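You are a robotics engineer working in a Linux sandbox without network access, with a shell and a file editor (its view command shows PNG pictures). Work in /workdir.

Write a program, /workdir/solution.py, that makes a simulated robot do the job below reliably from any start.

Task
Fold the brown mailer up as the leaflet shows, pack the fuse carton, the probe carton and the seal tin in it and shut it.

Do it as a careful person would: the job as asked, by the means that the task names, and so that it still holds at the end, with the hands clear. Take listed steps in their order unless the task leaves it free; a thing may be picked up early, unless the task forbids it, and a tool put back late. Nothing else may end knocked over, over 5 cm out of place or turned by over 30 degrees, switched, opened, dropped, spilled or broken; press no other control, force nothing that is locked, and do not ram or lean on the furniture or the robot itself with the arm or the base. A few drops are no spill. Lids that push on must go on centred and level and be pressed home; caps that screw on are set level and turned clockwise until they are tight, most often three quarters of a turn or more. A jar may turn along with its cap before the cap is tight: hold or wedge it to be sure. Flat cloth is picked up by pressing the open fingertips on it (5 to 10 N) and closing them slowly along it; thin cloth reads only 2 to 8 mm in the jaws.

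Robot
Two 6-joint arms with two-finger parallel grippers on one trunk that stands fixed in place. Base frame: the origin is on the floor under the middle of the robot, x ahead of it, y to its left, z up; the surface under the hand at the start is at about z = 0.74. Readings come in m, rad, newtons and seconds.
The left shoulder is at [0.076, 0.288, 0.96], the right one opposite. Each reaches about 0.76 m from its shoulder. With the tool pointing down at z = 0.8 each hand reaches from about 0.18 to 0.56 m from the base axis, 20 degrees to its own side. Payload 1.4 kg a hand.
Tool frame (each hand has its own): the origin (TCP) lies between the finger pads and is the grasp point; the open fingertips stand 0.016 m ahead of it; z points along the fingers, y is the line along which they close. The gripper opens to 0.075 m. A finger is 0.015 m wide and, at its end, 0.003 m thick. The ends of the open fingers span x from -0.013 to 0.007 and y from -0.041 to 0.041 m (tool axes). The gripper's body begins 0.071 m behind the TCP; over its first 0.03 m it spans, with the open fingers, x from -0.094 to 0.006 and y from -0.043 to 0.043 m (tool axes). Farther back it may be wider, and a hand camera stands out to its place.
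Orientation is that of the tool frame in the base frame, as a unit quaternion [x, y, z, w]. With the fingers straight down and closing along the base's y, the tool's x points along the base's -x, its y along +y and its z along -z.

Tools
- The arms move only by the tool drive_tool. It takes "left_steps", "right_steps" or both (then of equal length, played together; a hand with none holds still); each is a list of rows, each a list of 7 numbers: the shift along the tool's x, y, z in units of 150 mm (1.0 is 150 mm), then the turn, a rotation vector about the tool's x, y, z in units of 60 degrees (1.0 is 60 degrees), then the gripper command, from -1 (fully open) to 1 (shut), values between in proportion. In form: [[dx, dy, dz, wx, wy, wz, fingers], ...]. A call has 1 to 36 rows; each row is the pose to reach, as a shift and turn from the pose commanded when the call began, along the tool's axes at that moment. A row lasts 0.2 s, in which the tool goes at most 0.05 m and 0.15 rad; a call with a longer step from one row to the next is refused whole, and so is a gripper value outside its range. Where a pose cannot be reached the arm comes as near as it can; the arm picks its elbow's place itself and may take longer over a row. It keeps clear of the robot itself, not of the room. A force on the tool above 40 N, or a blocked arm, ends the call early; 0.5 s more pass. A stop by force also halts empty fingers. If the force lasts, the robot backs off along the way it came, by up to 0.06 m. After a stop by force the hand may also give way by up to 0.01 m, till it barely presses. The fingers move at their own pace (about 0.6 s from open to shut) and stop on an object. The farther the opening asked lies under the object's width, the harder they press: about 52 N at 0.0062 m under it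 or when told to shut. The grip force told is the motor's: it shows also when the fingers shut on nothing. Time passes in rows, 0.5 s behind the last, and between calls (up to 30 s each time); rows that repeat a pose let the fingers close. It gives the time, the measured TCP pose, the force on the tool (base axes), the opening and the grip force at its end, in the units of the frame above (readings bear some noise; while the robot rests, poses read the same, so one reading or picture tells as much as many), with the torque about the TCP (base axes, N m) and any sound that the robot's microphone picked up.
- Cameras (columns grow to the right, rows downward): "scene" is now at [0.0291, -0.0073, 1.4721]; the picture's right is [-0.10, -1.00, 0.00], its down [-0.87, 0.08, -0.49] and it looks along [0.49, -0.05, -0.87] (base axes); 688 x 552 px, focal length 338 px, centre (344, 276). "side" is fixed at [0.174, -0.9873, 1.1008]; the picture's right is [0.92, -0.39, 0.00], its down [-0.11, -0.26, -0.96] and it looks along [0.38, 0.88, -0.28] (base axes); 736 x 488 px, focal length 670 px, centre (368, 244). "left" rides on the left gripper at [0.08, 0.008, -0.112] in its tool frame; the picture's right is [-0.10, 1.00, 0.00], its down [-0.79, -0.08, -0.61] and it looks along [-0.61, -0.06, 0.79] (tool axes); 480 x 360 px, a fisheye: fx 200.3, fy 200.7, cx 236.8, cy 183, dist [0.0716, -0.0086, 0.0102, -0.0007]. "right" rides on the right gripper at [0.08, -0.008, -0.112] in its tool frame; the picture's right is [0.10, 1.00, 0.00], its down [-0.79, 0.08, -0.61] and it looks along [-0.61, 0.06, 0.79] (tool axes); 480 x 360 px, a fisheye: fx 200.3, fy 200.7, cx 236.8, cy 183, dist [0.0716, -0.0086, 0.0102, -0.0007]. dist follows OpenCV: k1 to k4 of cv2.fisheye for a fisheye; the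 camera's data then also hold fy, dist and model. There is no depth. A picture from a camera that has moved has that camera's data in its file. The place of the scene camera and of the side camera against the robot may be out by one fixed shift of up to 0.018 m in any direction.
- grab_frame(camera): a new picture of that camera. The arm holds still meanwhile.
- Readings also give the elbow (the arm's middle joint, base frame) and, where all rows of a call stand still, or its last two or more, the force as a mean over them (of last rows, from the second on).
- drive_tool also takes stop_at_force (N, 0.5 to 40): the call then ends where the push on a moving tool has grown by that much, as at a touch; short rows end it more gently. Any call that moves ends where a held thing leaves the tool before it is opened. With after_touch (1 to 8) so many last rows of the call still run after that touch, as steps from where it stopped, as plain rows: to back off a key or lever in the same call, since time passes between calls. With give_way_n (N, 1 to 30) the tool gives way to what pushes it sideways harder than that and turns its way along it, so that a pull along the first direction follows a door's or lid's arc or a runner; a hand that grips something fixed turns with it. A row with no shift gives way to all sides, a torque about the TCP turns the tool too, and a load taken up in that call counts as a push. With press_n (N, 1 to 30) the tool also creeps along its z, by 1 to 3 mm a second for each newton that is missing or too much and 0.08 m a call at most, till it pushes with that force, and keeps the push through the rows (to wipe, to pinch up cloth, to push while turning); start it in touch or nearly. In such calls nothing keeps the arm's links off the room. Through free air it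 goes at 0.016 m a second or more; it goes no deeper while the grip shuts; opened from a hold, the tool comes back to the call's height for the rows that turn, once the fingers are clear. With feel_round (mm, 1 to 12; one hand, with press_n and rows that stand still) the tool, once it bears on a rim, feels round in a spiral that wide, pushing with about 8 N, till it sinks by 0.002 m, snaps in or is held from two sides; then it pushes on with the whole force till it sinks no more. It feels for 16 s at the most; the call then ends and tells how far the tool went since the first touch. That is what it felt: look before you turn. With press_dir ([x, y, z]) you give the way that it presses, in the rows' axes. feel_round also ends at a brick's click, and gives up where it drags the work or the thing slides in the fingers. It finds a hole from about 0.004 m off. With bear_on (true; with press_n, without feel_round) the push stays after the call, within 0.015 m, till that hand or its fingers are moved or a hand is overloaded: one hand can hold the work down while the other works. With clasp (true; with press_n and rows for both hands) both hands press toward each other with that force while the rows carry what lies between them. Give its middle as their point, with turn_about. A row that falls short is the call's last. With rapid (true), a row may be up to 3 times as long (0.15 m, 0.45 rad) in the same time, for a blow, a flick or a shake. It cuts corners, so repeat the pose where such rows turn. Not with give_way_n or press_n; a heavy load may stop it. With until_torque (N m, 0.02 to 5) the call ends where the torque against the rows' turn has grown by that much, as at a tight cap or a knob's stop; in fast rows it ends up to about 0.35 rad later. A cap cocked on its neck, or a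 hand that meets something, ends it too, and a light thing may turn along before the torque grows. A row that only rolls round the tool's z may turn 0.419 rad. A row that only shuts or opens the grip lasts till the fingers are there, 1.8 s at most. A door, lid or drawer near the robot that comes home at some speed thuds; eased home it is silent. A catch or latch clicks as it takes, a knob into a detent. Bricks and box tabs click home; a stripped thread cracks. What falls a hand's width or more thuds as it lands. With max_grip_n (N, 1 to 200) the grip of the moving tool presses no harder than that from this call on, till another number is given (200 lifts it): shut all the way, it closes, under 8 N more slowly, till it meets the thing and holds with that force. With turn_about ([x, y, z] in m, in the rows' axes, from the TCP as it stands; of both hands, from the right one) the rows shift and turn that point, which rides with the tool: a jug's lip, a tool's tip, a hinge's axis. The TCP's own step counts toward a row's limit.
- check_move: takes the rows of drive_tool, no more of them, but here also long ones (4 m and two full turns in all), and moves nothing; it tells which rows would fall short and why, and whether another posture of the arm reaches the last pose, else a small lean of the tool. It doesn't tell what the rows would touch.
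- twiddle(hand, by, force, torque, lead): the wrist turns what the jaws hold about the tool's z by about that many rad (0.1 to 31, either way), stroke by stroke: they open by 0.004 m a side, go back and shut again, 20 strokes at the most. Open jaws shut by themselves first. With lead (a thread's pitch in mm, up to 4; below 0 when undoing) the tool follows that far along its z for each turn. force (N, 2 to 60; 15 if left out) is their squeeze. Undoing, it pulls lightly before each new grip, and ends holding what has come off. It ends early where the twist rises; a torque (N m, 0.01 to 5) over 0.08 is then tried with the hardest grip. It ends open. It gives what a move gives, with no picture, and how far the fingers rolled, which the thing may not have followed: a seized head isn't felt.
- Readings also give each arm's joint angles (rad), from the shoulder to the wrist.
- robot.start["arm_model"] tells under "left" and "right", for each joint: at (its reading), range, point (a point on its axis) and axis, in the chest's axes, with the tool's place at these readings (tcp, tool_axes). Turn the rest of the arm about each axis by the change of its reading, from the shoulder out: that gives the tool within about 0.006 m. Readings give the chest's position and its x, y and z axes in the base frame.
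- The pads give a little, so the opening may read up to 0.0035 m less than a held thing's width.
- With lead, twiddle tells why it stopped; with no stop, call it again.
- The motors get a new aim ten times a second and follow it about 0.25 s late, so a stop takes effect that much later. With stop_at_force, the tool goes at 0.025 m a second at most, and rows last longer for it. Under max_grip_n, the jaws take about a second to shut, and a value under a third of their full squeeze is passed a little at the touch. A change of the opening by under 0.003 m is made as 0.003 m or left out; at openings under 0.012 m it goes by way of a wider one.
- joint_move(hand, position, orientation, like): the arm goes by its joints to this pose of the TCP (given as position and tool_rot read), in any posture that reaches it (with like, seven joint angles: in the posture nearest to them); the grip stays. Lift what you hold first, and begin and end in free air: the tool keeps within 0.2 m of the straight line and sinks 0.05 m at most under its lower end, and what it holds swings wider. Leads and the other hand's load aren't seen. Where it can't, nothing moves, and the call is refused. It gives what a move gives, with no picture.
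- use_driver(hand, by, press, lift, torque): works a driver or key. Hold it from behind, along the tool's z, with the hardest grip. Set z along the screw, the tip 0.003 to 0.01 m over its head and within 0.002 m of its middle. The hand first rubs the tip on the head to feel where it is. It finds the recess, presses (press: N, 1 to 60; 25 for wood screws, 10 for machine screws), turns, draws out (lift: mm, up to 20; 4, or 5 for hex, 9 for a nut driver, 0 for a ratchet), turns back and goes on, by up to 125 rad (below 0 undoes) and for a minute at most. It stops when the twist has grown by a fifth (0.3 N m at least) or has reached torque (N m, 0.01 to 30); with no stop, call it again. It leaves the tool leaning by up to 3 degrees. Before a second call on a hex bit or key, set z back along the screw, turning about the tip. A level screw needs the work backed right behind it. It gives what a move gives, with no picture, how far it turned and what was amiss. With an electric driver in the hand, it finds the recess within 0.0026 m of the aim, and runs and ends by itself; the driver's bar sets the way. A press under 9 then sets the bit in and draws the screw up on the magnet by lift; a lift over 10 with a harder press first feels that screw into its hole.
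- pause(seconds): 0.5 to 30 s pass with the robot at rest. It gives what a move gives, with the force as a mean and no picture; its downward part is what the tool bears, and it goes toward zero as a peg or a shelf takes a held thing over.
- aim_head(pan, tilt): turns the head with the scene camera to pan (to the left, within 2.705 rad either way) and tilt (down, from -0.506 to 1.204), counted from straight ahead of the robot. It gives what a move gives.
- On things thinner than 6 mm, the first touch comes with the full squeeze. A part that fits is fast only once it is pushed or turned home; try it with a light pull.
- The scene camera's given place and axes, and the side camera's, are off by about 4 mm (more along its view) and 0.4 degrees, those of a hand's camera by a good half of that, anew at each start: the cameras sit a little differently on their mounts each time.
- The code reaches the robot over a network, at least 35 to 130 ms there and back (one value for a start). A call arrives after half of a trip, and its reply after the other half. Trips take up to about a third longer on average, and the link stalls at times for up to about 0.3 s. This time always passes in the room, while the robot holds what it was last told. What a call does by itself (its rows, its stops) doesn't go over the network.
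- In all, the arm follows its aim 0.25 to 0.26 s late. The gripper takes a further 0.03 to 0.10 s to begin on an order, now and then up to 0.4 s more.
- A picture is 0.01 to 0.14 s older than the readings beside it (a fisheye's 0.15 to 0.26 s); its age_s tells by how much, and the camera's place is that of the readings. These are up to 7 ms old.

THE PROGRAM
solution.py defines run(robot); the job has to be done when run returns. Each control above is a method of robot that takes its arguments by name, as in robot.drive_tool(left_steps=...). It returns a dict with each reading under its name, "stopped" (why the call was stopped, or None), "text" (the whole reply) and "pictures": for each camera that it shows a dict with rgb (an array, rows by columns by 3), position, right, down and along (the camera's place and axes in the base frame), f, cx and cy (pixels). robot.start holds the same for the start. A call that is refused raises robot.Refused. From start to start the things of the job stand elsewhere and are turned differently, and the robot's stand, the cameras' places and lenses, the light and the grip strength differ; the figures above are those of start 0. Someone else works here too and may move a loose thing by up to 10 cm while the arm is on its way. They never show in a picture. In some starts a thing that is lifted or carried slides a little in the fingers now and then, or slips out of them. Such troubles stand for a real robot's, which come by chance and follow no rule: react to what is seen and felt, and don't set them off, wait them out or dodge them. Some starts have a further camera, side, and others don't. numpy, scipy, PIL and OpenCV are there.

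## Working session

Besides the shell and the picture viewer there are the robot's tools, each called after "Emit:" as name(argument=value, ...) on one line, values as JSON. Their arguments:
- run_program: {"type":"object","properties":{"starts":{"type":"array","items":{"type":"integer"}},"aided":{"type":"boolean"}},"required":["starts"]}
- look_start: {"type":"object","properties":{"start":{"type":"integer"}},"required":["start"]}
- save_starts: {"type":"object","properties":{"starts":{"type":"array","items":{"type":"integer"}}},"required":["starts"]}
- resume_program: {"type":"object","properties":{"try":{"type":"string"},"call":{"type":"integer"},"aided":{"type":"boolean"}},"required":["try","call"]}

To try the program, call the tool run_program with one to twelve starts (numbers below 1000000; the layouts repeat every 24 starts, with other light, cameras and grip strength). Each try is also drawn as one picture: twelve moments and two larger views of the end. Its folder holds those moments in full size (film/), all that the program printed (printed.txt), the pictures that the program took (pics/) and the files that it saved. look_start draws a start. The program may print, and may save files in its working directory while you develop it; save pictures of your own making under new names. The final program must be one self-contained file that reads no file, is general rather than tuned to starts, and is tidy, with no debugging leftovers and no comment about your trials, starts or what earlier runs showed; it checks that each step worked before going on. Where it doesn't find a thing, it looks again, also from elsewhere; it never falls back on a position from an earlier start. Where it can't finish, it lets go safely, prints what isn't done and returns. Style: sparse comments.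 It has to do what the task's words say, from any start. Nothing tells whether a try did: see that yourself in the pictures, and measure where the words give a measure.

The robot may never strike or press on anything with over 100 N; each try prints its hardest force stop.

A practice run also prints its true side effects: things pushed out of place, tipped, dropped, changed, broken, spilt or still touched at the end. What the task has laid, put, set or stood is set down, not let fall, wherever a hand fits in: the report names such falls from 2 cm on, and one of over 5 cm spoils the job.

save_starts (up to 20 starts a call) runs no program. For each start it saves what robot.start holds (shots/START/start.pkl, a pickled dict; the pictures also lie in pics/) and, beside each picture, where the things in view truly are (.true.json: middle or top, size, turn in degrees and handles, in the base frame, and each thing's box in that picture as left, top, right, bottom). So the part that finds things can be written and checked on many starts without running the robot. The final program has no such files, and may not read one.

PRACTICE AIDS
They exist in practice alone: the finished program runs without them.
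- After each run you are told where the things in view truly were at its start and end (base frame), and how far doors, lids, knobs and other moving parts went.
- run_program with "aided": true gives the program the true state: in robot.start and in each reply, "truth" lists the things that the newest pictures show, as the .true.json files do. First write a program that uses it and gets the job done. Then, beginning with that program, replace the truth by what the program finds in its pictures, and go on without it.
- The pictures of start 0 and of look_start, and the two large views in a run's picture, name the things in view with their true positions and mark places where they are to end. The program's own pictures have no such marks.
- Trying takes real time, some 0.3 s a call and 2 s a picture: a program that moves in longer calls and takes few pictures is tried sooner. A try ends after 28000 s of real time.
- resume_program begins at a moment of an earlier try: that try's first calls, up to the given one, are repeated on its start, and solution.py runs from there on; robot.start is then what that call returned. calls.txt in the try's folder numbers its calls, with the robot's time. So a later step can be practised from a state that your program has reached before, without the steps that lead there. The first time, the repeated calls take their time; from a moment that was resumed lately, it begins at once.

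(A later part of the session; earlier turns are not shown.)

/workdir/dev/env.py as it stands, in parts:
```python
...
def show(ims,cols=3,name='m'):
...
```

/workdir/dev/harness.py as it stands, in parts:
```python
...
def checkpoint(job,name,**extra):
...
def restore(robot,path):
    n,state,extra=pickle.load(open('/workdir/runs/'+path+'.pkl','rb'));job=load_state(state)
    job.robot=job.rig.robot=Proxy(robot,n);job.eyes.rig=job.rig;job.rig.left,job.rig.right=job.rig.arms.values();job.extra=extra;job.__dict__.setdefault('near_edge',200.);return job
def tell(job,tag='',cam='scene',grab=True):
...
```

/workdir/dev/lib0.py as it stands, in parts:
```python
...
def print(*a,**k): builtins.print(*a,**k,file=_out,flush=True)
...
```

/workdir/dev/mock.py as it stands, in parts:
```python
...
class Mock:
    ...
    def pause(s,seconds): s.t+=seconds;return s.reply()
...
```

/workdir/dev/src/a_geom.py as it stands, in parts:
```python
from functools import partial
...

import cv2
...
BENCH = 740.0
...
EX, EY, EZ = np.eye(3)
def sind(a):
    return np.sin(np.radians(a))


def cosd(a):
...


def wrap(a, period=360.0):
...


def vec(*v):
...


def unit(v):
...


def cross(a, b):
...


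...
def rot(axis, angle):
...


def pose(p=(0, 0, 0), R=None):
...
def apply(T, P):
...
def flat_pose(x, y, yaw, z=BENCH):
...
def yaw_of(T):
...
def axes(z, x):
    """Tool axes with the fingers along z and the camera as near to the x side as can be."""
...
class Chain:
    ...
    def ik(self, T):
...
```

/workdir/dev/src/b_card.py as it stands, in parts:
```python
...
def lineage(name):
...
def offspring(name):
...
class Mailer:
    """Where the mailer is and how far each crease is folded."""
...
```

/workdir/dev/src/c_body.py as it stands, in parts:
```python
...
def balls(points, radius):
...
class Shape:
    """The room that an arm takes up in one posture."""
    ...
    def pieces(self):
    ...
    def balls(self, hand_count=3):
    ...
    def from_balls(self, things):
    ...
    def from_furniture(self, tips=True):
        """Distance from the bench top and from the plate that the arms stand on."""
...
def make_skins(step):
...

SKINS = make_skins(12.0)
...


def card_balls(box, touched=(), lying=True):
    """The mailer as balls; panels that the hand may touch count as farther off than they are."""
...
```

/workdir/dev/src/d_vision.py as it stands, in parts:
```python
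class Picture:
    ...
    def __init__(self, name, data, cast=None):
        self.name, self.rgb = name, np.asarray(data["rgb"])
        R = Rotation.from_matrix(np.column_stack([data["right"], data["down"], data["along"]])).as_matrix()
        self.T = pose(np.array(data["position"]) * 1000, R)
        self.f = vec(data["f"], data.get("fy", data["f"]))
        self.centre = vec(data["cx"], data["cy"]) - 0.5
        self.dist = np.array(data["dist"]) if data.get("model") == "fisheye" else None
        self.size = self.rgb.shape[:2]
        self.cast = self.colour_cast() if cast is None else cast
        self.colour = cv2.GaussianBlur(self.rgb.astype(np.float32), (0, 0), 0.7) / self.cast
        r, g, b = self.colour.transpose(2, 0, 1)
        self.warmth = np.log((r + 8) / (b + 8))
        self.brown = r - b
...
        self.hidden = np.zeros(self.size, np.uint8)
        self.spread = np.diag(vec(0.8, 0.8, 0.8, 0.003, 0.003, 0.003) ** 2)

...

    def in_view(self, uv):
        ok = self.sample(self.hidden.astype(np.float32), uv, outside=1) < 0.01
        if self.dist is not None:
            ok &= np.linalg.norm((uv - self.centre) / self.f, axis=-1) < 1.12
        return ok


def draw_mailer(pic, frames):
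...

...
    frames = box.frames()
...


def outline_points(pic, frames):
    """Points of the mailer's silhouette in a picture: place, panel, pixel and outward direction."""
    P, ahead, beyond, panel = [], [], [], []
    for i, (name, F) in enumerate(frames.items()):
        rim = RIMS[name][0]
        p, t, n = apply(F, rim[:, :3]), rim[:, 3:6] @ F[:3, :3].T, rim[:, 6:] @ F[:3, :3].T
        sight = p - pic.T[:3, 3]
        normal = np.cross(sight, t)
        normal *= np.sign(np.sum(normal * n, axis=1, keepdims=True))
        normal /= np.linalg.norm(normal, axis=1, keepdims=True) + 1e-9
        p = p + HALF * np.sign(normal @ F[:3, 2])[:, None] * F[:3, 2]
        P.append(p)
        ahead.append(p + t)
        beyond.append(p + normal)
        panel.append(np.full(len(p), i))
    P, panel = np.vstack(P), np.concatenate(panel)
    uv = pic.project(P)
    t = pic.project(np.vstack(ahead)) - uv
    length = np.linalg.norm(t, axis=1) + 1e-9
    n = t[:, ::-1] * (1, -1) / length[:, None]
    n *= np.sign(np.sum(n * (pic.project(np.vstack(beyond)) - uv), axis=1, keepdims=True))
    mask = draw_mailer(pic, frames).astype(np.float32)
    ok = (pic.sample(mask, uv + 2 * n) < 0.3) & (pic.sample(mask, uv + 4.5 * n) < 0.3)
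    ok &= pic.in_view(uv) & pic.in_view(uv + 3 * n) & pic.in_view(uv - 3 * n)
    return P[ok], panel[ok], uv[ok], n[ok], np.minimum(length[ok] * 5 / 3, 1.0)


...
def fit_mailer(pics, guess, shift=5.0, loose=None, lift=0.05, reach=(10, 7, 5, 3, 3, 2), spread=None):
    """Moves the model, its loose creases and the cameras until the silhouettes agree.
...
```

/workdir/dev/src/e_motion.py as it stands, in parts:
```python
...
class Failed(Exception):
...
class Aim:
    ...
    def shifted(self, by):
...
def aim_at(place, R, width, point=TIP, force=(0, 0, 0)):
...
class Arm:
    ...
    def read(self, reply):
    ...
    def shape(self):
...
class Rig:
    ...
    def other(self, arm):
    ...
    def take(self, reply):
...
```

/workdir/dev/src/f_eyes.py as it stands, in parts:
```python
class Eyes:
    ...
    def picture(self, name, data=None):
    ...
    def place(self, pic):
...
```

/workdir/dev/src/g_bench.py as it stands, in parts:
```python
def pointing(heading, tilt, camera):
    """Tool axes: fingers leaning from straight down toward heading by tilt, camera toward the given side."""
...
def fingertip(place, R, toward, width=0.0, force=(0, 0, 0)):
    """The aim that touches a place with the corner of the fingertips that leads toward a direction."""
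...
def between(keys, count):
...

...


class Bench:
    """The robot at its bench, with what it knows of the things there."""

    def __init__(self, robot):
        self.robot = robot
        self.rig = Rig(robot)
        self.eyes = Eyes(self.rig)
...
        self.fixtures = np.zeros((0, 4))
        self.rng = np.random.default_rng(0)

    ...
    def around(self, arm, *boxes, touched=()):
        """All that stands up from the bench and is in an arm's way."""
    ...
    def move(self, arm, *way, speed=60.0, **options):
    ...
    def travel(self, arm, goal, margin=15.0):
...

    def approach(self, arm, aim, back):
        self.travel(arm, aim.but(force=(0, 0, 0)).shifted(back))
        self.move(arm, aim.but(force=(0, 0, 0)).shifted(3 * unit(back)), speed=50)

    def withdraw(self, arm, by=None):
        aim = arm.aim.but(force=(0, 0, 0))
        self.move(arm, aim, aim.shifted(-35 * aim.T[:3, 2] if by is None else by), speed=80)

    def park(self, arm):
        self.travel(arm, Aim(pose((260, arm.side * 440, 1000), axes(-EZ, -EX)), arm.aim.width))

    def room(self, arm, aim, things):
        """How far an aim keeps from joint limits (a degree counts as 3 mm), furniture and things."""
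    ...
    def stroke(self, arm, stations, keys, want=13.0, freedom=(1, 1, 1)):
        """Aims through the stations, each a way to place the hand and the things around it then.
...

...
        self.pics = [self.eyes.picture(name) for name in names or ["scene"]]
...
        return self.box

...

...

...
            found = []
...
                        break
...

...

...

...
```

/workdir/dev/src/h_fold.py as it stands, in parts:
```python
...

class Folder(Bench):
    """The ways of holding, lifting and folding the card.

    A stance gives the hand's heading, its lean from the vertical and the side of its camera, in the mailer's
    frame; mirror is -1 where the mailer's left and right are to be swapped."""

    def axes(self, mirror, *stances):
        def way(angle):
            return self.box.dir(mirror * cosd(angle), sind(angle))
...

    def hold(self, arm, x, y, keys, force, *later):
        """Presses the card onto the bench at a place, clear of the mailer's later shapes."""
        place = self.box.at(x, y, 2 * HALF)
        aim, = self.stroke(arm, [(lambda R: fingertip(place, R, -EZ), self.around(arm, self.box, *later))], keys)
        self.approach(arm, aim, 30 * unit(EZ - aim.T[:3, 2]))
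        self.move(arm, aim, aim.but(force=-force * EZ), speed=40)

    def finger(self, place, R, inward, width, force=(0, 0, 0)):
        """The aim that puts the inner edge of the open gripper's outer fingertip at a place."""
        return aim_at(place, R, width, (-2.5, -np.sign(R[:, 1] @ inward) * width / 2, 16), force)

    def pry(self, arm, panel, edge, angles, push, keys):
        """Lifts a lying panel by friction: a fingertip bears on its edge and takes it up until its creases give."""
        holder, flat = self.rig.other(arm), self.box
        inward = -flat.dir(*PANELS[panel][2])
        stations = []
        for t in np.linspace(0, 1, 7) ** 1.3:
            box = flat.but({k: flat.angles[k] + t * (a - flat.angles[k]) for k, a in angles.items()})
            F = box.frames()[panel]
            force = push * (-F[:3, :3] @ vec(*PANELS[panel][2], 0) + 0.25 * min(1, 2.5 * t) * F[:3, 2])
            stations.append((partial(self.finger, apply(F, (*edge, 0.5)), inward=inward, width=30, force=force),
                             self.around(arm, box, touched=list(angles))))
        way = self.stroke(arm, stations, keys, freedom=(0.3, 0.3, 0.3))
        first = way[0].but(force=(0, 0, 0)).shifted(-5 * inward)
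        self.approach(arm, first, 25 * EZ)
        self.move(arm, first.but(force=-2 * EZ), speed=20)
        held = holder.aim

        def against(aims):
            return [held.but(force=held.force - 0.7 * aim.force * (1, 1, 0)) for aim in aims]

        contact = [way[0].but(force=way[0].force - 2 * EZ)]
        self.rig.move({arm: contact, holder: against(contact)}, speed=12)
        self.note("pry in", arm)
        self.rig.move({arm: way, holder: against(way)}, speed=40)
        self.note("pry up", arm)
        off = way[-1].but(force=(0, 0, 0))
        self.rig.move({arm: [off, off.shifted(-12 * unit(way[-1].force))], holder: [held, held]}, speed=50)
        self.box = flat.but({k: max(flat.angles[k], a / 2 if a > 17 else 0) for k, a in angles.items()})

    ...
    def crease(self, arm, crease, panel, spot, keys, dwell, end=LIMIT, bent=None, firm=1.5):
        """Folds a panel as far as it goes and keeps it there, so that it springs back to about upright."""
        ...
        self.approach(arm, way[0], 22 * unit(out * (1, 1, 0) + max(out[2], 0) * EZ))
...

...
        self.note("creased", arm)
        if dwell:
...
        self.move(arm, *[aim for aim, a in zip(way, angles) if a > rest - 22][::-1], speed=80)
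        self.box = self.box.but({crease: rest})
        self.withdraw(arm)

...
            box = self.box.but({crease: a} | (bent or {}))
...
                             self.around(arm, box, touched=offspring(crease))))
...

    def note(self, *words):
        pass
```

```bash
cd /workdir
python3 - <<'EOF'
p='/workdir/dev/src/g_bench.py';s=open(p).read()
a=s.index('    def look(')
s=s[:a]+'''    def look(self, *names, shift=8.0, loose=None, lift=0.05, scan=None):
        """Updates the mailer from new pictures; scan gives creases that may be anywhere in a range."""
        self.pics = [self.eyes.picture(name) for name in names or ["scene"]]
        for crease, (low, high) in (scan or {}).items():
            options = sorted(np.arange(low, high + 1, 3.0), key=lambda a: abs(a - self.box.angles[crease]))
            self.box = min((self.box.but({crease: a}) for a in options), key=partial(mismatch, self.pics))
        self.box = fit_mailer(self.pics, self.box, shift, dict.fromkeys(scan or (), 4) | (loose or {}), lift)
        return self.box

    def dragging(self, arm, places, lean, camera):
        """Aims for a fingertip that goes through places, pointing away from its arm's foot."""
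        outward = [unit((place - arm.chain.points[0]) * (1, 1, 0)) for place in places]
        return [fingertip(place, pointing(out, lean, rot(EZ, camera) @ -out), -EZ) for place, out in zip(places, outward)]

    def slide(self, poses, arms):
        """Takes the mailer through poses under pressed fingertips: one can shift it, two can also turn it."""
        boxes = [self.box.but(T=T) for T in poses]
        samples = [boxes[i] for i in np.linspace(0, len(boxes) - 1, 4).round().astype(int)]
        standing = [np.vstack([self.fixtures, card_balls(box, lying=False)]) for box in samples]
        spots = [p for name, p in PRESS_SPOTS if all(abs(self.box.angles[k]) < 3 for k in lineage(name))
                 and min(box.at(*p)[0] for box in samples) > self.near_edge + 25]

        def grips(arm):
            found = []
            for i in self.rng.permutation(len(spots))[:60]:
                for lean, camera in self.rng.permutation([(a, b) for a in (20, 35, 50) for b in (-80, 0, 80)]):
                    aims = self.dragging(arm, [box.at(*spots[i]) for box in samples], lean, camera)
                    if all(self.room(arm, aim, things) > 20 for aim, things in zip(aims, standing)):
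                        found.append((spots[i], lean, camera, aims))
                        break
            return found

        def merit(choice):
            spread = np.linalg.norm(choice[0][0] - choice[-1][0])
            return min(spread, 220) - 0.4 * sum(np.linalg.norm(grip[0]) for grip in choice)

        def apart(choice):
            shapes = [[Shape(arm.chain, arm.chain.ik(aim.T), 0) for aim in grip[3]] for arm, grip in zip(arms, choice)]
            return all(a.from_balls(b.balls(1)) > 35 for a, b in zip(*shapes))

        choices = sorted(product(*map(grips, arms)), key=merit, reverse=True)
        choice = next((c for c in choices[:400] if len(c) == 1 or apart(c)), None)
        if choice is None:
            raise Failed("no place on the blank suits the fingers")
        ways = {}
        for arm, (spot, lean, camera, _) in zip(arms, choice):
            places = np.array([box.at(*spot) for box in boxes])
            aims = self.dragging(arm, places, lean, camera)
            pull = np.gradient(places, axis=0)
            pull /= np.linalg.norm(pull, axis=1, keepdims=True) + 1
            ways[arm] = [aim.but(force=5 * (0.35 * way - EZ)) for aim, way in zip(aims, pull)]
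            self.approach(arm, aims[0], 30 * EZ)
        self.rig.move({arm: [way[0].but(force=-5 * EZ)] for arm, way in ways.items()}, speed=30)
        self.rig.move(ways, speed=70)
        self.box = boxes[-1]
        ends = {arm: way[-1].but(force=(0, 0, 0)) for arm, way in ways.items()}
        self.rig.move({arm: [end, end.shifted(40 * EZ)] for arm, end in ends.items()}, speed=80)
'''
s=s.replace('''    def park(self, arm):''','''    def approach(self, arm, aim, back):
        self.travel(arm, aim.but(force=(0, 0, 0)).shifted(back))
        self.move(arm, aim.but(force=(0, 0, 0)).shifted(3 * unit(back)), speed=50)

    def withdraw(self, arm, by=None):
        aim = arm.aim.but(force=(0, 0, 0))
        self.move(arm, aim, aim.shifted(-35 * aim.T[:3, 2] if by is None else by), speed=80)

    def park(self, arm):''')
s=s.replace("        self.box = None\n","        self.box, self.near_edge = None, 0.0\n")
s=s.replace('''class Bench:''','''def swing(start, goal, pivot=(0, 0, 0), turn=None):
    """Poses on the bench from start to goal along which the pivot goes straight."""
    turn = wrap(yaw_of(goal) - yaw_of(start)) if turn is None else turn
    a, b = apply(start, pivot), apply(goal, pivot)
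    turns = [rot(EZ, yaw_of(start) + t * turn) for t in np.linspace(0, 1, 13)]
    return [pose(place - R @ vec(*pivot), R) for place, R in zip(np.linspace(a, b, 13), turns)]


class Bench:''')
open(p,'w').write(s)

p='/workdir/dev/src/a_geom.py';s=open(p).read()
s=s.replace("from functools import partial\n","from functools import partial\nfrom itertools import product\n");open(p,'w').write(s)

p='/workdir/dev/src/c_body.py';s=open(p).read()
s=s.replace('''SKINS = make_skins(12.0)
''','''SKINS = make_skins(12.0)
PRESS_SPOTS = [(name, vec(x, y, 2 * HALF)) for name, (_, _, _, outline) in PANELS.items()
               for x in range(-210, 211, 35) for y in range(-105, 300, 35)
               if cv2.pointPolygonTest(np.array(outline, np.float32), (x, y), True) > 18]
''');open(p,'w').write(s)

p='/workdir/dev/src/d_vision.py';s=open(p).read()
s=s.replace('''        self.hidden = np.zeros(self.size, np.uint8)
''','''        self.card = (self.warmth > 0.2) & (self.warmth < 0.95) & (self.brown > 24) & (g > b) & (r > g)
        self.hidden = np.zeros(self.size, np.uint8)
''')
a=s.index('    def card_mask(');b=s.index('    def in_view(');s=s[:a]+s[b:]
s=s.replace('''def outline_points(''','''def mismatch(pics, box):
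    """The number of pixels in which the pictures and the model disagree."""
    frames = box.frames()
    return sum(np.count_nonzero(((draw_mailer(pic, frames) > 0) != pic.card) & (pic.hidden == 0)) for pic in pics)


def outline_points(''');open(p,'w').write(s)

p='/workdir/dev/src/h_fold.py';s=open(p).read()
a=s.index('    def approach(');b=s.index('    def hold(');s=s[:a]+s[b:]
s=s.replace('''    def note(self''','''    def lift(self, arm, crease, panel, spot, keys, end, dwell=0, bent=None, firm=0.0):
        """Gets the open gripper's outer finger under a panel's raised edge and takes it round a crease."""
        inward, start = -self.box.dir(*PANELS[panel][2]), self.box.angles[crease]
        under = self.box.on(panel, *spot, -9)
        under[2] = max(under[2], BENCH + 4)
        stations = [(partial(self.finger, under, inward=inward, width=36), self.around(arm, touched=offspring(crease)))]
        angles = np.linspace(start, end, 12)
        for a in angles[1:]:
            box = self.box.but({crease: a} | (bent or {}))
            stations.append((partial(self.finger, box.on(panel, *spot), inward=inward, width=36),
                             self.around(arm, box, touched=offspring(crease))))
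        way = self.stroke(arm, stations, keys, freedom=(0.5, 0.5, 0.5))
        outside = way[0].shifted(-26 * inward + 2 * EZ)
        self.approach(arm, outside, 25 * EZ - 10 * inward)
        self.move(arm, outside, way[0], speed=30)
        self.note("under", arm)
        self.fold_along(arm, way, angles, crease, panel, dwell, firm)

    def note(self''')
a=s.index('        normal = self.box.but({crease: end})');b=s.index('    def lift(')
s=s[:a]+'''        self.fold_along(arm, way, angles, crease, panel, dwell, firm)

    def fold_along(self, arm, way, angles, crease, panel, dwell, firm):
        normal = self.box.but({crease: angles[-1]}).frames()[panel][:3, 2]
        self.move(arm, *way, way[-1].but(force=firm * normal), speed=70)
        self.note("creased", arm)
        if dwell:
            self.rig.take(self.robot.pause(seconds=float(dwell)))
        rest = angles[-1] / 2 - 2 + 0.35 * dwell
        self.move(arm, *[aim for aim, a in zip(way, angles) if a > rest - 22][::-1], speed=80)
        self.box = self.box.but({crease: rest})
        self.withdraw(arm)

'''+s[b:]
open(p,'w').write(s)
p='/workdir/dev/harness.py';s=open(p).read()
s=s.replace("job.extra=extra;return job","job.extra=extra;job.__dict__.setdefault('near_edge',200.);return job");open(p,'w').write(s)
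EOF
cat > solution.py <<'EOF'
exec(open('/workdir/dev/harness.py').read())
def run(robot):
    job=restore(robot,'019_start23/cp_back'); rig=job.rig; L,R=rig.left,rig.right
    job.slide(swing(job.box.T,flat_pose(420,0,-90)),[L,R])
    job.park(L); job.park(R); job.look(shift=20,loose=dict(back=4,lid=3)); job.look(loose=dict(back=4,lid=3)); checkpoint(job,'turned')
    job.hold(L,-35,-30,job.axes(1,(0,45,-90)),16)
    job.pry(R,'front',(40,-129.3),dict(front=42),11,job.axes(1,(90,5,0),(90,-10,0)))
    job.withdraw(R,job.box.dir(20,-30,20)); job.withdraw(L); job.hold(L,-45,15,job.axes(1,(0,40,-90)),12,job.box.but(dict(front=140)))
    job.look('scene','right',scan=dict(front=(0,40)))
    job.lift(R,'front','front',(40,-117),job.axes(1,(90,50,0),(90,30,0),(90,0,0)),140,30,firm=2)
    job.look('scene','right',scan=dict(front=(0,100)))
    checkpoint(job,'front')
EOF
cd dev; SEARCH=1 DOG=200 timeout 220 python3 mock.py 23 | cut -c1-200 | grep -v ' at \[\| box \['
```

```text
[95] fit  m=1.00 n=190 [419.2  -0.3 740. ] -90.1 | true [431, 51, 741] 2.0 back=78~1(-0) lid=2~1(-0)
[96] fit  m=1.00 n=189 [418.5  -0.5 740. ] -90.1 | true [431, 51, 741] 2.0 back=77~1(-0) lid=3~1(-0)
== checkpoint turned call 96 t=31
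   stroke left room 13 bend 45 [(0, 45, -90)]
      nominal [-17.8]
      key 0 [(19, (22, 29, -93)), (23, (24, 31, -77)), (21, (24, 55, -108)), (27, (33, 35, -71))]
   stroke right room 13 bend 65 [(90, 5, 0), (-90, 10, 0)]
      nominal [-52.7 -53.5 -52.4 -48.3 -42.9 -35.1 -37.8]
      key 0 [(23, (163, 25, -23)), (19, (152, 39, -10)), (21, (147, 32, -26)), (21, (-137, 38, 3))]
      key 6 [(15, (144, 33, -4)), (15, (135, 33, -27)), (15, (160, 37, -16)), (15, (129, 42, -11))]
   stroke left room 3 bend 36 [(0, 40, -90)]
      nominal [-40.2]
      key 0 [(2, (130, 17, -34)), (1, (76, 22, -73)), (1, (38, 24, -138)), (1, (126, 32, -84))]
[114] fit  m=1.00 n=224 [418.4  -0.7 740. ] -90.0 | true [431, 51, 741] 2.0 front=22~0(0)
   stroke right room 12 bend 68 [(90, 50, 0), (90, 30, 0), (-47, 0, 0)]
      nominal [-24.4  -1.1  14.9  13.    2.1  -9.2 -25.8 -36.4 -33.4 -28.5 -35.5 -35.5]
      key 0 [(16, (124, 38, 4)), (13, (111, 32, -5)), (13, (120, 35, -7)), (14, (133, 33, 3))]
      key 6 [(16, (121, 55, -12)), (16, (119, 53, -21)), (16, (143, 45, -6)), (16, (129, 42, -11))]
      key 11 [(17, (167, 38, -13)), (17, (128, 44, -25)), (17, (126, 51, -22)), (17, (150, 51, -18))]
[125] fit  m=1.00 n=235 [418.3  -0.8 740. ] -90.0 | true [431, 51, 741] 2.0 front=70~0(0)
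== checkpoint front call 125 t=106
 cpu 14.627877235412598
```

```bash
cd /workdir/dev; nproc; python3 - <<'EOF'
p='/workdir/dev/src/h_fold.py';s=open(p).read()
a=s.index('    def finger(');b=s.index('    def pry(')
s=s[:a]+s[b:]
s=s.replace('''class Folder(Bench):''','''def finger(place, R, inward, width, toward, force=(0, 0, 0)):
    """The aim that puts the inner edge of the open gripper's outer fingertip at a place."""
    corner = -2.5 + 8.5 * np.tanh(6 * R[:, 0] @ toward)
    return aim_at(place, R, width, (corner, -np.sign(R[:, 1] @ inward) * width / 2, 16), force)


class Folder(Bench):''')
s=s.replace("partial(self.finger, apply(F, (*edge, 0.5)), inward=inward, width=30, force=force)","partial(finger, apply(F, (*edge, 0.5)), inward=inward, width=30, toward=-EZ, force=force)")
s=s.replace("partial(self.finger, under, inward=inward, width=36)","partial(finger, under, inward=inward, width=36, toward=-EZ)")
s=s.replace("""            stations.append((partial(self.finger, box.on(panel, *spot), inward=inward, width=36),""","""            F = box.frames()[panel]
            stations.append((partial(finger, apply(F, (*spot, 0)), inward=inward, width=36, toward=F[:3, 2]),""")
open(p,'w').write(s)
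EOF
cat > opt.py <<'EOF'
# offline stance search: exec this, then optimise(step, dict(name=(start, sigma, weight)), box)
exec(open('/workdir/dev/env.py').read())
import multiprocessing as mp
class Still:
    start=start(23)
    def pause(s,**a): return None
rooms=[];why=False;shots=[]
def _stroke(job,arm,stations,keys,want=13,freedom=None):
    aims=[p(R) for (p,_),R in zip(stations,between(keys,len(stations)))]
    r=[job.room(arm,a,th) for a,(_,th) in zip(aims,stations)];rooms.append(r)
    if why:
        i=int(np.argmin(r));q=arm.chain.ik(aims[i].T);o=job.rig.other(arm)
        if q is not None:
            S=Shape(arm.chain,q,aims[i].width);sl=np.degrees(np.minimum(q-arm.chain.low,arm.chain.high-q))
            print('  ',arm.name,np.round(r).astype(int),'worst: joint',sl.argmin(),'%.0f furn %.0f partner %.0f fixt %.0f'%(3*sl.min(),S.from_furniture(False),S.from_balls(o.shape().balls()+(0,0,0,8)),S.from_balls(job.fixtures)))
            for k in sorted({0,i,len(r)-1}): shots.append((Shape(arm.chain,arm.chain.ik(aims[k].T),aims[k].width),o.shape(),stations[k][1]))
        else: print('  ',arm.name,'no ik',np.round(r))
    return aims
Bench.stroke=_stroke
def _move(rig,ways,*a,**k):
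    for arm,w in ways.items(): arm.aim=list(w)[-1]
    return True
Rig.move=_move; Rig.travel=lambda rig,arm,goal,*a,**k:_move(rig,{arm:[goal]}); Rig.take=lambda rig,r:r
Bench.look=lambda job,*a,**k:job.box; Bench.obstacles=lambda job:None
def _shape(arm):
    q=arm.chain.ik(arm.aim.T); return Shape(arm.chain,arm.read_q if q is None else q,arm.aim.width)
Arm.shape=_shape
job=globals().get('Job',Folder)(Still());L,R=job.rig.left,job.rig.right
job.fixtures=balls([(x,y,z) for x in range(660,800,40) for y in range(-500,-60,40) for z in range(760,1000,40)],20)
def evaluate(step,p,box):
    del rooms[:];job.box=box.but()
    for a in(L,R): job.park(a)
    step(**p);return [min(r) for r in rooms],np.concatenate(rooms)
def _run(seed):
    step,spec,box,n,cap=TASK;rng=np.random.default_rng(seed);names=list(spec)
    x0,sg,wt=(np.concatenate([np.broadcast_to(np.array(spec[k][i],float),np.shape(spec[k][0])).ravel() for k in names]) for i in range(3))
    def unpack(x):
        p,i={},0
        for k in names: m=np.size(spec[k][0]);p[k]=np.round(x[i:i+m]).reshape(np.shape(spec[k][0])).astype(int).tolist();i+=m
        return p
    def f(x):
        m,al=evaluate(step,unpack(x),box);al=np.minimum(al,cap)
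        return .8*al.min()+.2*np.mean(np.minimum(m,cap))+.1*al.mean()-np.sum(wt*((x-x0)/np.maximum(sg,1e-9))**2)
    x=x0+sg*rng.standard_normal(len(x0))*(.7 if seed else 0);b=f(x)
    for s in np.geomspace(.8,.08,n):
        y=x+s*sg*rng.standard_normal(len(x))*(rng.random(len(x))<.4);v=f(y)
        if v>b: x,b=y,v
    return b,unpack(x)
def optimise(step,spec,box,n=500,cap=25,seeds=4):
    global TASK,why;TASK=(step,spec,box,n,cap)
    with mp.Pool(min(seeds,os.cpu_count())) as P: res=sorted(P.map(_run,range(seeds)),key=lambda r:-r[0])
    for b,p in res[:3]: print('%.1f'%b,p,np.round(evaluate(step,p,box)[0]))
    explain(step,res[0][1],box);return res[0][1]
def explain(step,p,box,draw=True):
    global why;why=True;del shots[:];evaluate(step,p,box);why=False
    if draw: show([im for s in shots[-9:] for im in [render(*s)]],3,'opt')
def render(a,b,things,size=520):
    im=np.full((size,size,3),255,'u1');az,el=np.radians([200,35]);view=vec(np.cos(az)*np.cos(el),np.sin(az)*np.cos(el),np.sin(el));V=axes(-view,cross(EZ,view))
    c=vec(400,0,830);pr=lambda P:((P-c)@V[:,:2]*.85+size/2);items=[]
    for S,col in((a,(220,60,60)),(b,(60,60,220))):
        for piece in S.pieces():
            H=ConvexHull(piece)
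            for t,e in zip(H.simplices,H.equations):
                if e[:3]@view>0: items.append((piece[t].mean(0)@view,pr(piece[t]),tuple(int(v*(.45+.55*abs(e[:3]@unit(view+EZ)))) for v in col)))
    for p in things[np.isin(things[:,3],(HALF,-14))]: items.append((p[:3]@view,pr(p[:3]),(200,150,60)))
    cv2.polylines(im,[pr(apply(job.box.T,RIMS['floor'][1])).astype(np.int32)],True,(0,0,0),1)
    for _,uv,col in sorted(items,key=lambda i:i[0]):
        cv2.circle(im,tuple(uv.astype(int)),2,col,-1) if uv.ndim==1 else cv2.fillConvexPoly(im,uv.astype(np.int32),col)
    return im
EOF
cat > o_front.py <<'EOF'
exec(open('/workdir/dev/opt.py').read())
box=Mailer(flat_pose(420,0,-90),dict(back=78,lid=1,tuck=12))
def st(fwd,side,cam,heading=90):
    z=rot(EZ,heading)@unit(vec(np.tan(np.radians(fwd)),np.tan(np.radians(side)),-1));return (np.degrees(np.arctan2(z[1],z[0])),np.degrees(np.arccos(-z[2])),cam)
def pry(at,hold,x,side,cam):
    job.hold(L,*at,job.axes(1,hold),16)
    job.pry(R,'front',(x,-129.3),dict(front=42),11,job.axes(1,st(5,side,cam),st(-5,side,cam)))
optimise(pry,dict(at=((-30,-30),(20,8),(1,1)),hold=((0,25,180),(40,15,40),.2),x=(40,15,1),side=(10,15,1),cam=(0,5,1)),box,300)
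def lift(at,hold,x,keys):
    job.hold(L,*at,job.axes(1,hold),12,job.box.but(dict(front=140)))
    job.lift(R,'front','front',(x,-117),job.axes(1,*[st(*k) for k in keys]),140)
optimise(lift,dict(at=((-40,15),(20,12),(1,1)),hold=((0,25,180),(40,15,40),.2),x=(45,15,1),keys=(((50,10,0),(30,10,0),(10,10,0)),((5,15,5),(15,15,10),(15,15,10)),.5)),box.but(dict(front=15)),400)
EOF
time OMP_NUM_THREADS=1 python3 o_front.py
```

```text
2
14.9 {'at': [-41, -33], 'hold': [3, 43, 201], 'x': 50, 'side': 27, 'cam': 2} [24. 15.]
14.8 {'at': [-45, -31], 'hold': [-10, 40, 161], 'x': 44, 'side': 32, 'cam': 1} [27. 15.]
-19.8 {'at': [-24, -22], 'hold': [-22, 8, 232], 'x': 42, 'side': 0, 'cam': 5} [-15. -16.]
   left [24] worst: joint 4 154 furn 24 partner 429 fixt 233
   right [34 15 15 15 15 15 15] worst: joint 2 134 furn 68 partner 31 fixt 267
3.7 {'at': [-57, 19], 'hold': [8, 33, 171], 'x': 51, 'keys': [[38, 9, -2], [42, 15, -3], [10, 29, -1]]} [ 7. 10.]
3.4 {'at': [-59, 28], 'hold': [10, 41, 173], 'x': 36, 'keys': [[39, 30, -7], [17, 28, -7], [16, 27, -5]]} [12. 11.]
2.6 {'at': [-36, 21], 'hold': [9, 33, 172], 'x': 61, 'keys': [[38, 16, 1], [49, 7, -2], [13, 35, 0]]} [8. 8.]
   left [7] worst: joint 5 145 furn 50 partner 423 fixt 206
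   right [10 11 13 15 15 15 15 15 15 16 16 14] worst: joint 2 121 furn 10 partner 53 fixt 378
real	0m43.988s
user	1m25.769s
sys	0m0.099s
```

```bash
cd /workdir/dev; cat >> opt.py <<'EOF'
def st(fwd,side,cam,heading=90):
    z=rot(EZ,heading)@unit(vec(np.tan(np.radians(fwd)),np.tan(np.radians(side)),-1));return tuple(int(round(v)) for v in(np.degrees(np.arctan2(z[1],z[0])),np.degrees(np.arccos(-z[2])),cam))
EOF
cat > o_front.py <<'EOF'
exec(open('/workdir/dev/opt.py').read())
box=Mailer(flat_pose(435,0,-90),dict(back=78,lid=1,tuck=12))
def pry(at,hold,x,side,cam):
    job.hold(L,*at,job.axes(1,hold),16)
    job.pry(R,'front',(x,-129.3),dict(front=60),11,job.axes(1,st(5,side,cam),st(-10,side,cam)))
p=optimise(pry,dict(at=((-40,-30),(20,8),(1,1)),hold=((0,40,180),(40,15,40),.2),x=(45,15,1),side=(25,15,1),cam=(0,5,1)),box,250,seeds=2);print(st(5,p['side'],p['cam']),st(-10,p['side'],p['cam']))
def lift(at,hold,x,keys):
    job.hold(L,*at,job.axes(1,hold),12,job.box.but(dict(front=140)))
    job.lift(R,'front','front',(x,-117),job.axes(1,*[st(*k) for k in keys]),140)
p=optimise(lift,dict(at=((-55,25),(20,12),(1,1)),hold=((10,40,172),(40,15,40),.2),x=(45,15,1),keys=(((42,20,0),(25,25,0),(15,25,0)),((5,15,5),(15,15,10),(15,15,10)),.5)),box.but(dict(front=22)),400,seeds=2);print([st(*k) for k in p['keys']])
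box=box.but(dict(front=80))
def ear(keys,name='front_ear+',y=-1):
    job.hold(L,-40,0,job.axes(1,(10,30,172)),10)
    job.crease(R,name,name,(140,y*82),job.axes(1,*keys),0)
optimise(ear,dict(keys=(((150,50,-60),(180,50,-90),(200,40,-90)),(30,15,40),.2)),box,400,seeds=2)
optimise(partial(ear,name='back_ear+',y=1),dict(keys=(((190,60,-90),(170,55,-90),(140,45,-90)),(30,15,40),.2)),box.but({'front_ear+':70}),500,seeds=2)
EOF
time OMP_NUM_THREADS=1 python3 o_front.py
```

```text
17.5 {'at': [-41, -29], 'hold': [-3, 42, 178], 'x': 44, 'side': 36, 'cam': 1} [26. 15.]
17.4 {'at': [-44, -30], 'hold': [-4, 42, 177], 'x': 50, 'side': 31, 'cam': 0} [25. 15.]
   left [26] worst: joint 4 150 furn 26 partner 428 fixt 218
   right [24 15 15 15 15 16 16] worst: joint 2 130 furn 48 partner 21 fixt 242
(173, 36, 1) (-166, 37, 1)
12.9 {'at': [-63, 27], 'hold': [10, 39, 172], 'x': 45, 'keys': [[41, 19, 0], [26, 23, 1], [16, 24, 1]]} [12. 12.]
12.7 {'at': [-59, 31], 'hold': [18, 35, 176], 'x': 48, 'keys': [[41, 21, -2], [32, 27, -2], [14, 27, -2]]} [12. 12.]
   left [12] worst: joint 5 138 furn 35 partner 439 fixt 216
   right [16 12 13 15 16 16 15 17 17 18 18 16] worst: joint 2 102 furn 40 partner 53 fixt 352
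[(112, 43, 0), (131, 33, 1), (147, 28, 1)]
13.6 {'keys': [[170, 60, -56], [158, 57, -76], [169, 40, -90]]} [20. 12.]
13.1 {'keys': [[171, 65, -67], [132, 47, -85], [170, 44, -88]]} [20. 12.]
   left [20] worst: joint 5 158 furn 58 partner 403 fixt 191
   right [12 12 12 12 15 17 16 17 17 17 18 16] worst: joint 4 90 furn 22 partner 197 fixt 173
8.6 {'keys': [[167, 59, -87], [131, 38, -102], [108, 29, -113]]} [20.  8.]
8.5 {'keys': [[172, 52, -140], [131, 39, -103], [108, 29, -112]]} [20.  8.]
   left [20] worst: joint 5 158 furn 58 partner 403 fixt 191
   right [12 12 12 13 14 12  9  9  9  8 10  8] worst: joint 5 192 furn 78 partner 11 fixt 138
real	1m1.168s
user	1m58.531s
sys	0m0.201s
```

```bash
cd /workdir; cat > solution.py <<'EOF'
exec(open('/workdir/dev/harness.py').read())
def run(robot):
    job=restore(robot,'019_start23/cp_back'); rig=job.rig; L,R=rig.left,rig.right
    job.slide(swing(job.box.T,flat_pose(435,0,-90)),[L,R])
    job.park(L); job.park(R); job.look(shift=20,loose=dict(back=4,lid=3)); job.look(loose=dict(back=4,lid=3)); checkpoint(job,'turned')
    job.hold(L,-42,-30,job.axes(1,(-3,42,178)),16)
    job.pry(R,'front',(46,-129.3),dict(front=60),11,job.axes(1,(171,33,0),(-164,34,0)))
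    job.withdraw(R,job.box.dir(20,-30,20)); job.withdraw(L); job.hold(L,-62,27,job.axes(1,(10,39,172)),12,job.box.but(dict(front=140)))
    job.look('scene','right',scan=dict(front=(0,40)))
    job.lift(R,'front','front',(45,-117),job.axes(1,(112,43,0),(131,33,0),(147,28,0)),140,30,firm=2)
    job.look('scene','right',scan=dict(front=(0,100)))
    checkpoint(job,'front')
    for arm,m,tag in ((R,1,'+'),(L,-1,'-')):
        other=rig.other(arm)
        if m<0: job.withdraw(arm); job.park(arm); job.hold(other,62,10,job.axes(m,(10,35,172)),10)
        for name,y,keys in (('front_ear',-82,((170,60,-56),(158,57,-76),(169,40,-90))),('back_ear',82,((167,59,-87),(131,38,-102),(108,29,-113)))):
            job.crease(arm,name+tag,name+tag,(m*140,y),job.axes(m,*keys),3,firm=1)
            job.look('scene',arm.name,scan={name+tag:(0,100)},loose=dict(front=4,back=4))
    job.withdraw(R); job.park(L); job.park(R); job.look(loose=dict(front=4,back=4)); checkpoint(job,'ears')
EOF
cd dev; DOG=200 timeout 220 python3 mock.py 23 | cut -c1-200 | grep -v ' at \[\| box \['
```

```text
Traceback (most recent call last):
  File "/workdir/dev/mock.py", line 43, in <module>
    t=time.time();run(Mock(int(sys.argv[1])));print(open('out.txt').read()[-3000:],'cpu',time.time()-t)
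                  ~~~^^^^^^^^^^^^^^^^^^^^^^^^
  File "solution.py", line 4, in run
    exec(compile(open('/workdir/solution.py').read(),'solution.py','exec'))
        ^^^^^^^^^^^^^^^^^^^^^^^^^^^^^^^^^^^^^^^^^^^^^^^^^^^^^^
  File "/workdir/dev/src/g_bench.py", line 180, in slide
    raise Failed("no place on the blank suits the fingers")
Failed: no place on the blank suits the fingers
```

```bash
cd /workdir/dev; cat > /tmp/t.py <<'EOF'
exec(open('/workdir/dev/opt.py').read())
job.box=Mailer(flat_pose(385,8,0),dict(back=78,lid=1,tuck=12));job.near_edge=200
poses=swing(job.box.T,flat_pose(435,0,-90));samples=[job.box.but(T=poses[i]) for i in (0,4,8,12)]
standing=[np.vstack([job.fixtures,card_balls(b,lying=False)]) for b in samples]
print(len(PRESS_SPOTS))
for arm in (L,R):
    out=[]
    for name,p in PRESS_SPOTS:
        if 'back' in lineage(name): continue
        best=max((min(job.room(arm,a,th) for a,th in zip(job.dragging(arm,[b.at(*p) for b in samples],l,c),standing)),l,c) for l in (5,20,35,50) for c in(-80,-40,0,40,80))
        if best[0]>12: out.append((int(p[0]),int(p[1]),int(best[0]),*best[1:]))
    print(arm.name,out)
EOF
python3 /tmp/t.py
```

```text
45
left [(-70, -35, 13, 20, 40), (-35, -35, 13, 5, 0), (0, -35, 14, 5, 0), (35, -35, 16, 5, 0), (70, -35, 13, 20, 40), (-70, -105, 54, 5, -40), (-35, -105, 55, 5, 0), (35, -105, 50, 20, -40), (70, -105, 48, 20, -40)]
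right [(-70, -35, 45, 35, 40), (-70, 0, 21, 35, 40), (-35, -35, 42, 35, 0), (-35, 0, 25, 50, -80), (0, -35, 42, 35, 0), (0, 0, 28, 50, -80), (35, -35, 47, 35, -40), (35, 0, 28, 50, -80), (35, 35, 14, 50, -80), (70, -35, 50, 35, -40), (70, 0, 27, 50, -80), (70, 35, 14, 50, -40), (-70, -105, 63, 20, 40), (-35, -105, 67, 20, 40), (35, -105, 61, 20, 40), (70, -105, 62, 20, 80), (140, -35, 48, 35, -40), (140, 0, 26, 35, -40), (140, 35, 14, 50, -40), (210, -35, 33, 35, 80), (210, 0, 23, 50, -40), (210, 35, 12, 50, -40), (-140, -35, 12, 20, 40)]
```

```bash
cd /workdir/dev; cat > /tmp/t.py <<'EOF'
exec(open('/workdir/dev/opt.py').read())
job.box=Mailer(flat_pose(385,-30,0),dict(back=78,lid=1,tuck=12));job.park(R)
poses=swing(job.box.T,flat_pose(435,0,-90));samples=[job.box.but(T=poses[i]) for i in (0,3,6,9,12)]
for t in (15,30,45,60,75):
  for c in (1,-1):
    r=[]
    for b in samples:
        F=b.frames()['tuck'];Rm=F[:3,:3]@axes(vec(sind(t),-cosd(t),0),vec(-c*cosd(t),-c*sind(t),0))
        r.append(job.room(L,Aim(pose(apply(F,(-65,298,1.5)),Rm),40),job.around(L,b,touched=['tuck'])))
    print(t,c,np.round(r))
EOF
python3 /tmp/t.py
```

```text
15 1 [  26.   26.   26.    9. -100.]
15 -1 [-100. -100. -100. -100. -100.]
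30 1 [  23.   23.   23.   23. -100.]
30 -1 [-100. -100. -100. -100.   27.]
45 1 [23. 23. 23. 23. 23.]
45 -1 [-100. -100. -100. -100.   27.]
60 1 [25. 25. 25. 25. 25.]
60 -1 [-100. -100. -100. -100.   20.]
75 1 [10. 31. 31. 31. 31.]
75 -1 [-100. -100. -100. -100.    3.]
```

```bash
cd /workdir; python3 - <<'EOF'
p='/workdir/dev/src/h_fold.py';s=open(p).read()
s=s.replace('''    def note(self''','''    def grip(self, arm, force):
        self.rig.move({arm: [arm.aim.but(width=0.0)]}, speed=50, still=6, max_grip_n=force)

    def let_go(self, arm, width):
        self.rig.move({arm: [arm.aim.but(width=width)]}, speed=50, still=2, max_grip_n=200)

    def lead_by_tuck(self, arm, goal):
        """Takes the upright tuck flap in the jaws and slides the mailer to a pose by it."""
        m = arm.side
        hand = pose((-m * 62, 295, HALF), axes(vec(m * sind(55), -cosd(55), 0), vec(-m * cosd(55), -sind(55), 0)))
        boxes = [self.box.but(T=T) for T in swing(self.box.T, goal)]
        way = [Aim(box.frames()["tuck"] @ hand, 0.0) for box in boxes]
        self.approach(arm, way[0].but(width=50.0), -55 * way[0].T[:3, 2])
        self.grip(arm, 20)
        self.move(arm, *way[1:], speed=90)
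        self.box = boxes[-1]
        self.let_go(arm, 50.0)
        self.withdraw(arm, -55 * arm.aim.T[:3, 2])

    def note(self''')
open(p,'w').write(s)
p='/workdir/solution.py';s=open(p).read()
s=s.replace("job.slide(swing(job.box.T,flat_pose(435,0,-90)),[L,R])","job.lead_by_tuck(L,flat_pose(435,0,-90))").replace("job.park(L); job.park(R); job.look(shift=20","job.park(L); job.look(shift=20")
open(p,'w').write(s)
EOF
cd dev; DOG=200 timeout 220 python3 mock.py 23 | cut -c1-200 | grep -v ' at \[\| box \['
```

```text
[112] fit  m=1.00 n=173 [433.1   0.2 740. ] -90.0 | true [431, 51, 741] 2.0 front=30~1(0)
[123] fit  m=1.00 n=266 [433.   -0.1 740. ] -89.9 | true [431, 51, 741] 2.0 front=74~3(0)
== checkpoint front call 123 t=95
   stroke right room 12 bend 14 [(170, 60, -56), (158, 57, -76), (169, 40, -90)]
[132] fit  m=0.97 n=260 [433.1  -0.4 740. ] -89.6 | true [431, 51, 741] 2.0 front_ear+=96~4(nan) front=75~3(0) back=77~0(-0)
   stroke right room 10 bend 36 [(167, 59, -87), (131, 38, -102), (108, 29, -113)]
[141] fit  m=1.00 n=323 [433.1  -0.5 740. ] -89.6 | true [431, 51, 741] 2.0 back_ear+=70~2(nan) front=71~2(0) back=77~0(-0)
   stroke right room 13 bend 33 [(170, 35, 8)]
[155] fit  m=0.99 n=254 [432.6  -0.1 740. ] -89.8 | true [431, 51, 741] 2.0 front_ear-=69~4(-0) front=71~1(0) back=77~0(-0)
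   stroke left room 8 bend 4 [(13, 59, -93), (49, 38, -78), (72, 29, -67)]
[164] fit  m=1.00 n=319 [432.5  -0.1 740. ] -89.8 | true [431, 51, 741] 2.0 back_ear-=68~2(0) front=67~0(0) back=77~0(-0)
[168] fit  m=1.00 n=213 [431.6  -0.3 740. ] -89.9 | true [431, 51, 741] 2.0 front=65~2(0) back=77~0(-0)
== checkpoint ears call 168 t=185
 cpu 13.5819673538208
```

Emit:
resume_program(try="019_start23", call=85, aided=true)

```text
start 23: the program crashed; ended at 363 s after 67 calls; force stops 3, the hardest at 49 N; side effects: none; picture: runs/020_start23/film.png
truly, at the start (base frame, m): brown mailer middle [0.431, 0.051, 0.741], turned 2.0 degrees; fuse carton middle [0.232, 0.382, 0.748], turned 14.0 degrees; brown mailer inside top [0.431, 0.055, 0.743], turned 2.0 degrees; probe carton middle [0.26, 0.316, 0.75], turned -177.0 degrees; seal tin middle [0.248, -0.416, 0.748], turned -86.0 degrees; brown mailer left front ear middle [0.311, -0.047, 0.741], turned to -0.0 degrees (shut 90.0, open 0.0); brown mailer left lid wing middle [0.313, 0.237, 0.741], turned to 0.0 degrees (shut 90.0, open 0.0); brown mailer left back ear middle [0.305, 0.141, 0.741], turned to 0.0 degrees (shut 90.0, open 0.0); brown mailer left wall top middle [0.261, 0.046, 0.741], turned to 0.0 degrees (shut 90.0, open 0.0); brown mailer left inner wall middle [0.224, 0.045, 0.741], turned to 0.0 degrees (shut 90.0, open 0.0); brown mailer left outer wall middle [0.298, 0.047, 0.741], turned to 0.0 degrees (shut 90.0, open 0.0); brown mailer lid middle [0.425, 0.24, 0.741], turned to -0.0 degrees (shut 90.0, open 0.0); brown mailer front wall middle [0.433, -0.045, 0.741], turned to 0.0 degrees (shut 90.0, open 0.0); brown mailer back wall middle [0.428, 0.146, 0.741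], turned to -0.0 degrees (shut 90.0, open 0.0); brown mailer tuck flap middle [0.423, 0.33, 0.741], turned to -0.0 degrees (shut 90.0, open 0.0); brown mailer right lid wing middle [0.538, 0.244, 0.741], turned to 0.0 degrees (shut 90.0, open 0.0)
truly, at the end (base frame, m): brown mailer middle [0.466, -0.006, 0.741], turned -85.0 degrees; fuse carton middle [0.232, 0.382, 0.748], turned 14.0 degrees; brown mailer inside top [0.47, -0.005, 0.743], turned -85.0 degrees; probe carton middle [0.26, 0.316, 0.75], turned -177.0 degrees; seal tin middle [0.248, -0.416, 0.748], turned -86.0 degrees; brown mailer right back ear middle [0.522, -0.102, 0.781], turned to 77.6 degrees (shut 90.0, open 0.0); brown mailer right outer wall middle [0.478, -0.138, 0.742], turned to 0.0 degrees (shut 90.0, open 0.0); brown mailer left front ear middle [0.361, 0.108, 0.742], turned to 0.0 degrees (shut 90.0, open 0.0); brown mailer left inner wall middle [0.447, 0.2, 0.742], turned to 0.0 degrees (shut 90.0, open 0.0); brown mailer left wall top middle [0.451, 0.163, 0.742], turned to 0.0 degrees (shut 90.0, open 0.0); brown mailer left outer wall middle [0.454, 0.126, 0.742], turned to 0.0 degrees (shut 90.0, open 0.0); brown mailer back wall middle [0.539, 0.001, 0.774], turned to 71.1 degrees (shut 90.0, open 0.0); brown mailer right wall top middle [0.482, -0.175, 0.742], turned to 0.0 degrees (shut 90.0, open 0.0); brown mailer right front ear middle [0.384, -0.136, 0.742], turned to 0.0 degrees (shut 90.0, open 0.0); brown mailer front wall middle [0.371, -0.015, 0.742], turned to 0.0 degrees (shut 90.0, open 0.0); brown mailer right inner wall middle [0.485, -0.212, 0.742], turned to -0.0 degrees (shut 90.0, open 0.0)
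truly, parts that move: brown mailer left front ear turns from 90 (shut) to 0 (open) degrees: -0 at the start, -0 to -0 on the way, 0 at the end; brown mailer left lid wing turns from 90 (shut) to 0 (open) degrees: 0 at the start, 0 to 0 on the way, 0 at the end; brown mailer left back ear turns from 90 (shut) to 0 (open) degrees: 0 at the start, -3.4 to 0 on the way, -1.1 at the end; brown mailer left wall top turns from 90 (shut) to 0 (open) degrees: 0 at the start, 0 to 0 on the way, 0 at the end; brown mailer left inner wall turns from 90 (shut) to 0 (open) degrees: 0 at the start, 0 to 0 on the way, 0 at the end; brown mailer left outer wall turns from 90 (shut) to 0 (open) degrees: 0 at the start, 0 to 0 on the way, 0 at the end; brown mailer lid turns from 90 (shut) to 0 (open) degrees: -0 at the start, -0 to 11.7 on the way, 0.7 at the end; brown mailer front wall turns from 90 (shut) to 0 (open) degrees: 0 at the start, 0 to 0.3 on the way, 0 at the end
Traceback (most recent call last):
  File "solution.py", line 17, in run
    job.crease(arm,name+tag,name+tag,(m*140,y),job.axes(m,*keys),3,firm=1)
    ~~~~~~~~~~^^^^^^^^^^^^^^^^^^^^^^^^^^^^^^^^^^^^^^^^^^^^^^^^^^^^^^^^^^^^
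  File "/workdir/dev/src/h_fold.py", line 75, in crease
    self.approach(arm, way[0], 22 * unit(out * (1, 1, 0) + max(out[2], 0) * EZ))
    ~~~~~~~~~~~~~^^^^^^^^^^^^^^^^^^^^^^^^^^^^^^^^^^^^^^^^^^^^^^^^^^^^^^^^^^^^^^^
  File "/workdir/dev/src/g_bench.py", line 56, in approach
    self.travel(arm, aim.but(force=(0, 0, 0)).shifted(back))
    ~~~~~~~~~~~^^^^^^^^^^^^^^^^^^^^^^^^^^^^^^^^^^^^^^^^^^^^^
  File "/workdir/dev/src/g_bench.py", line 53, in travel
    self.rig.travel(arm, goal, self.obstacles(), margin)
    ~~~~~~~~~~~~~~~^^^^^^^^^^^^^^^^^^^^^^^^^^^^^^^^^^^^^
  File "/workdir/dev/src/e_motion.py", line 275, in travel
    raise Failed(f"the {arm.name} arm finds no free way")
<run_path>.Failed: the left arm finds no free way
```

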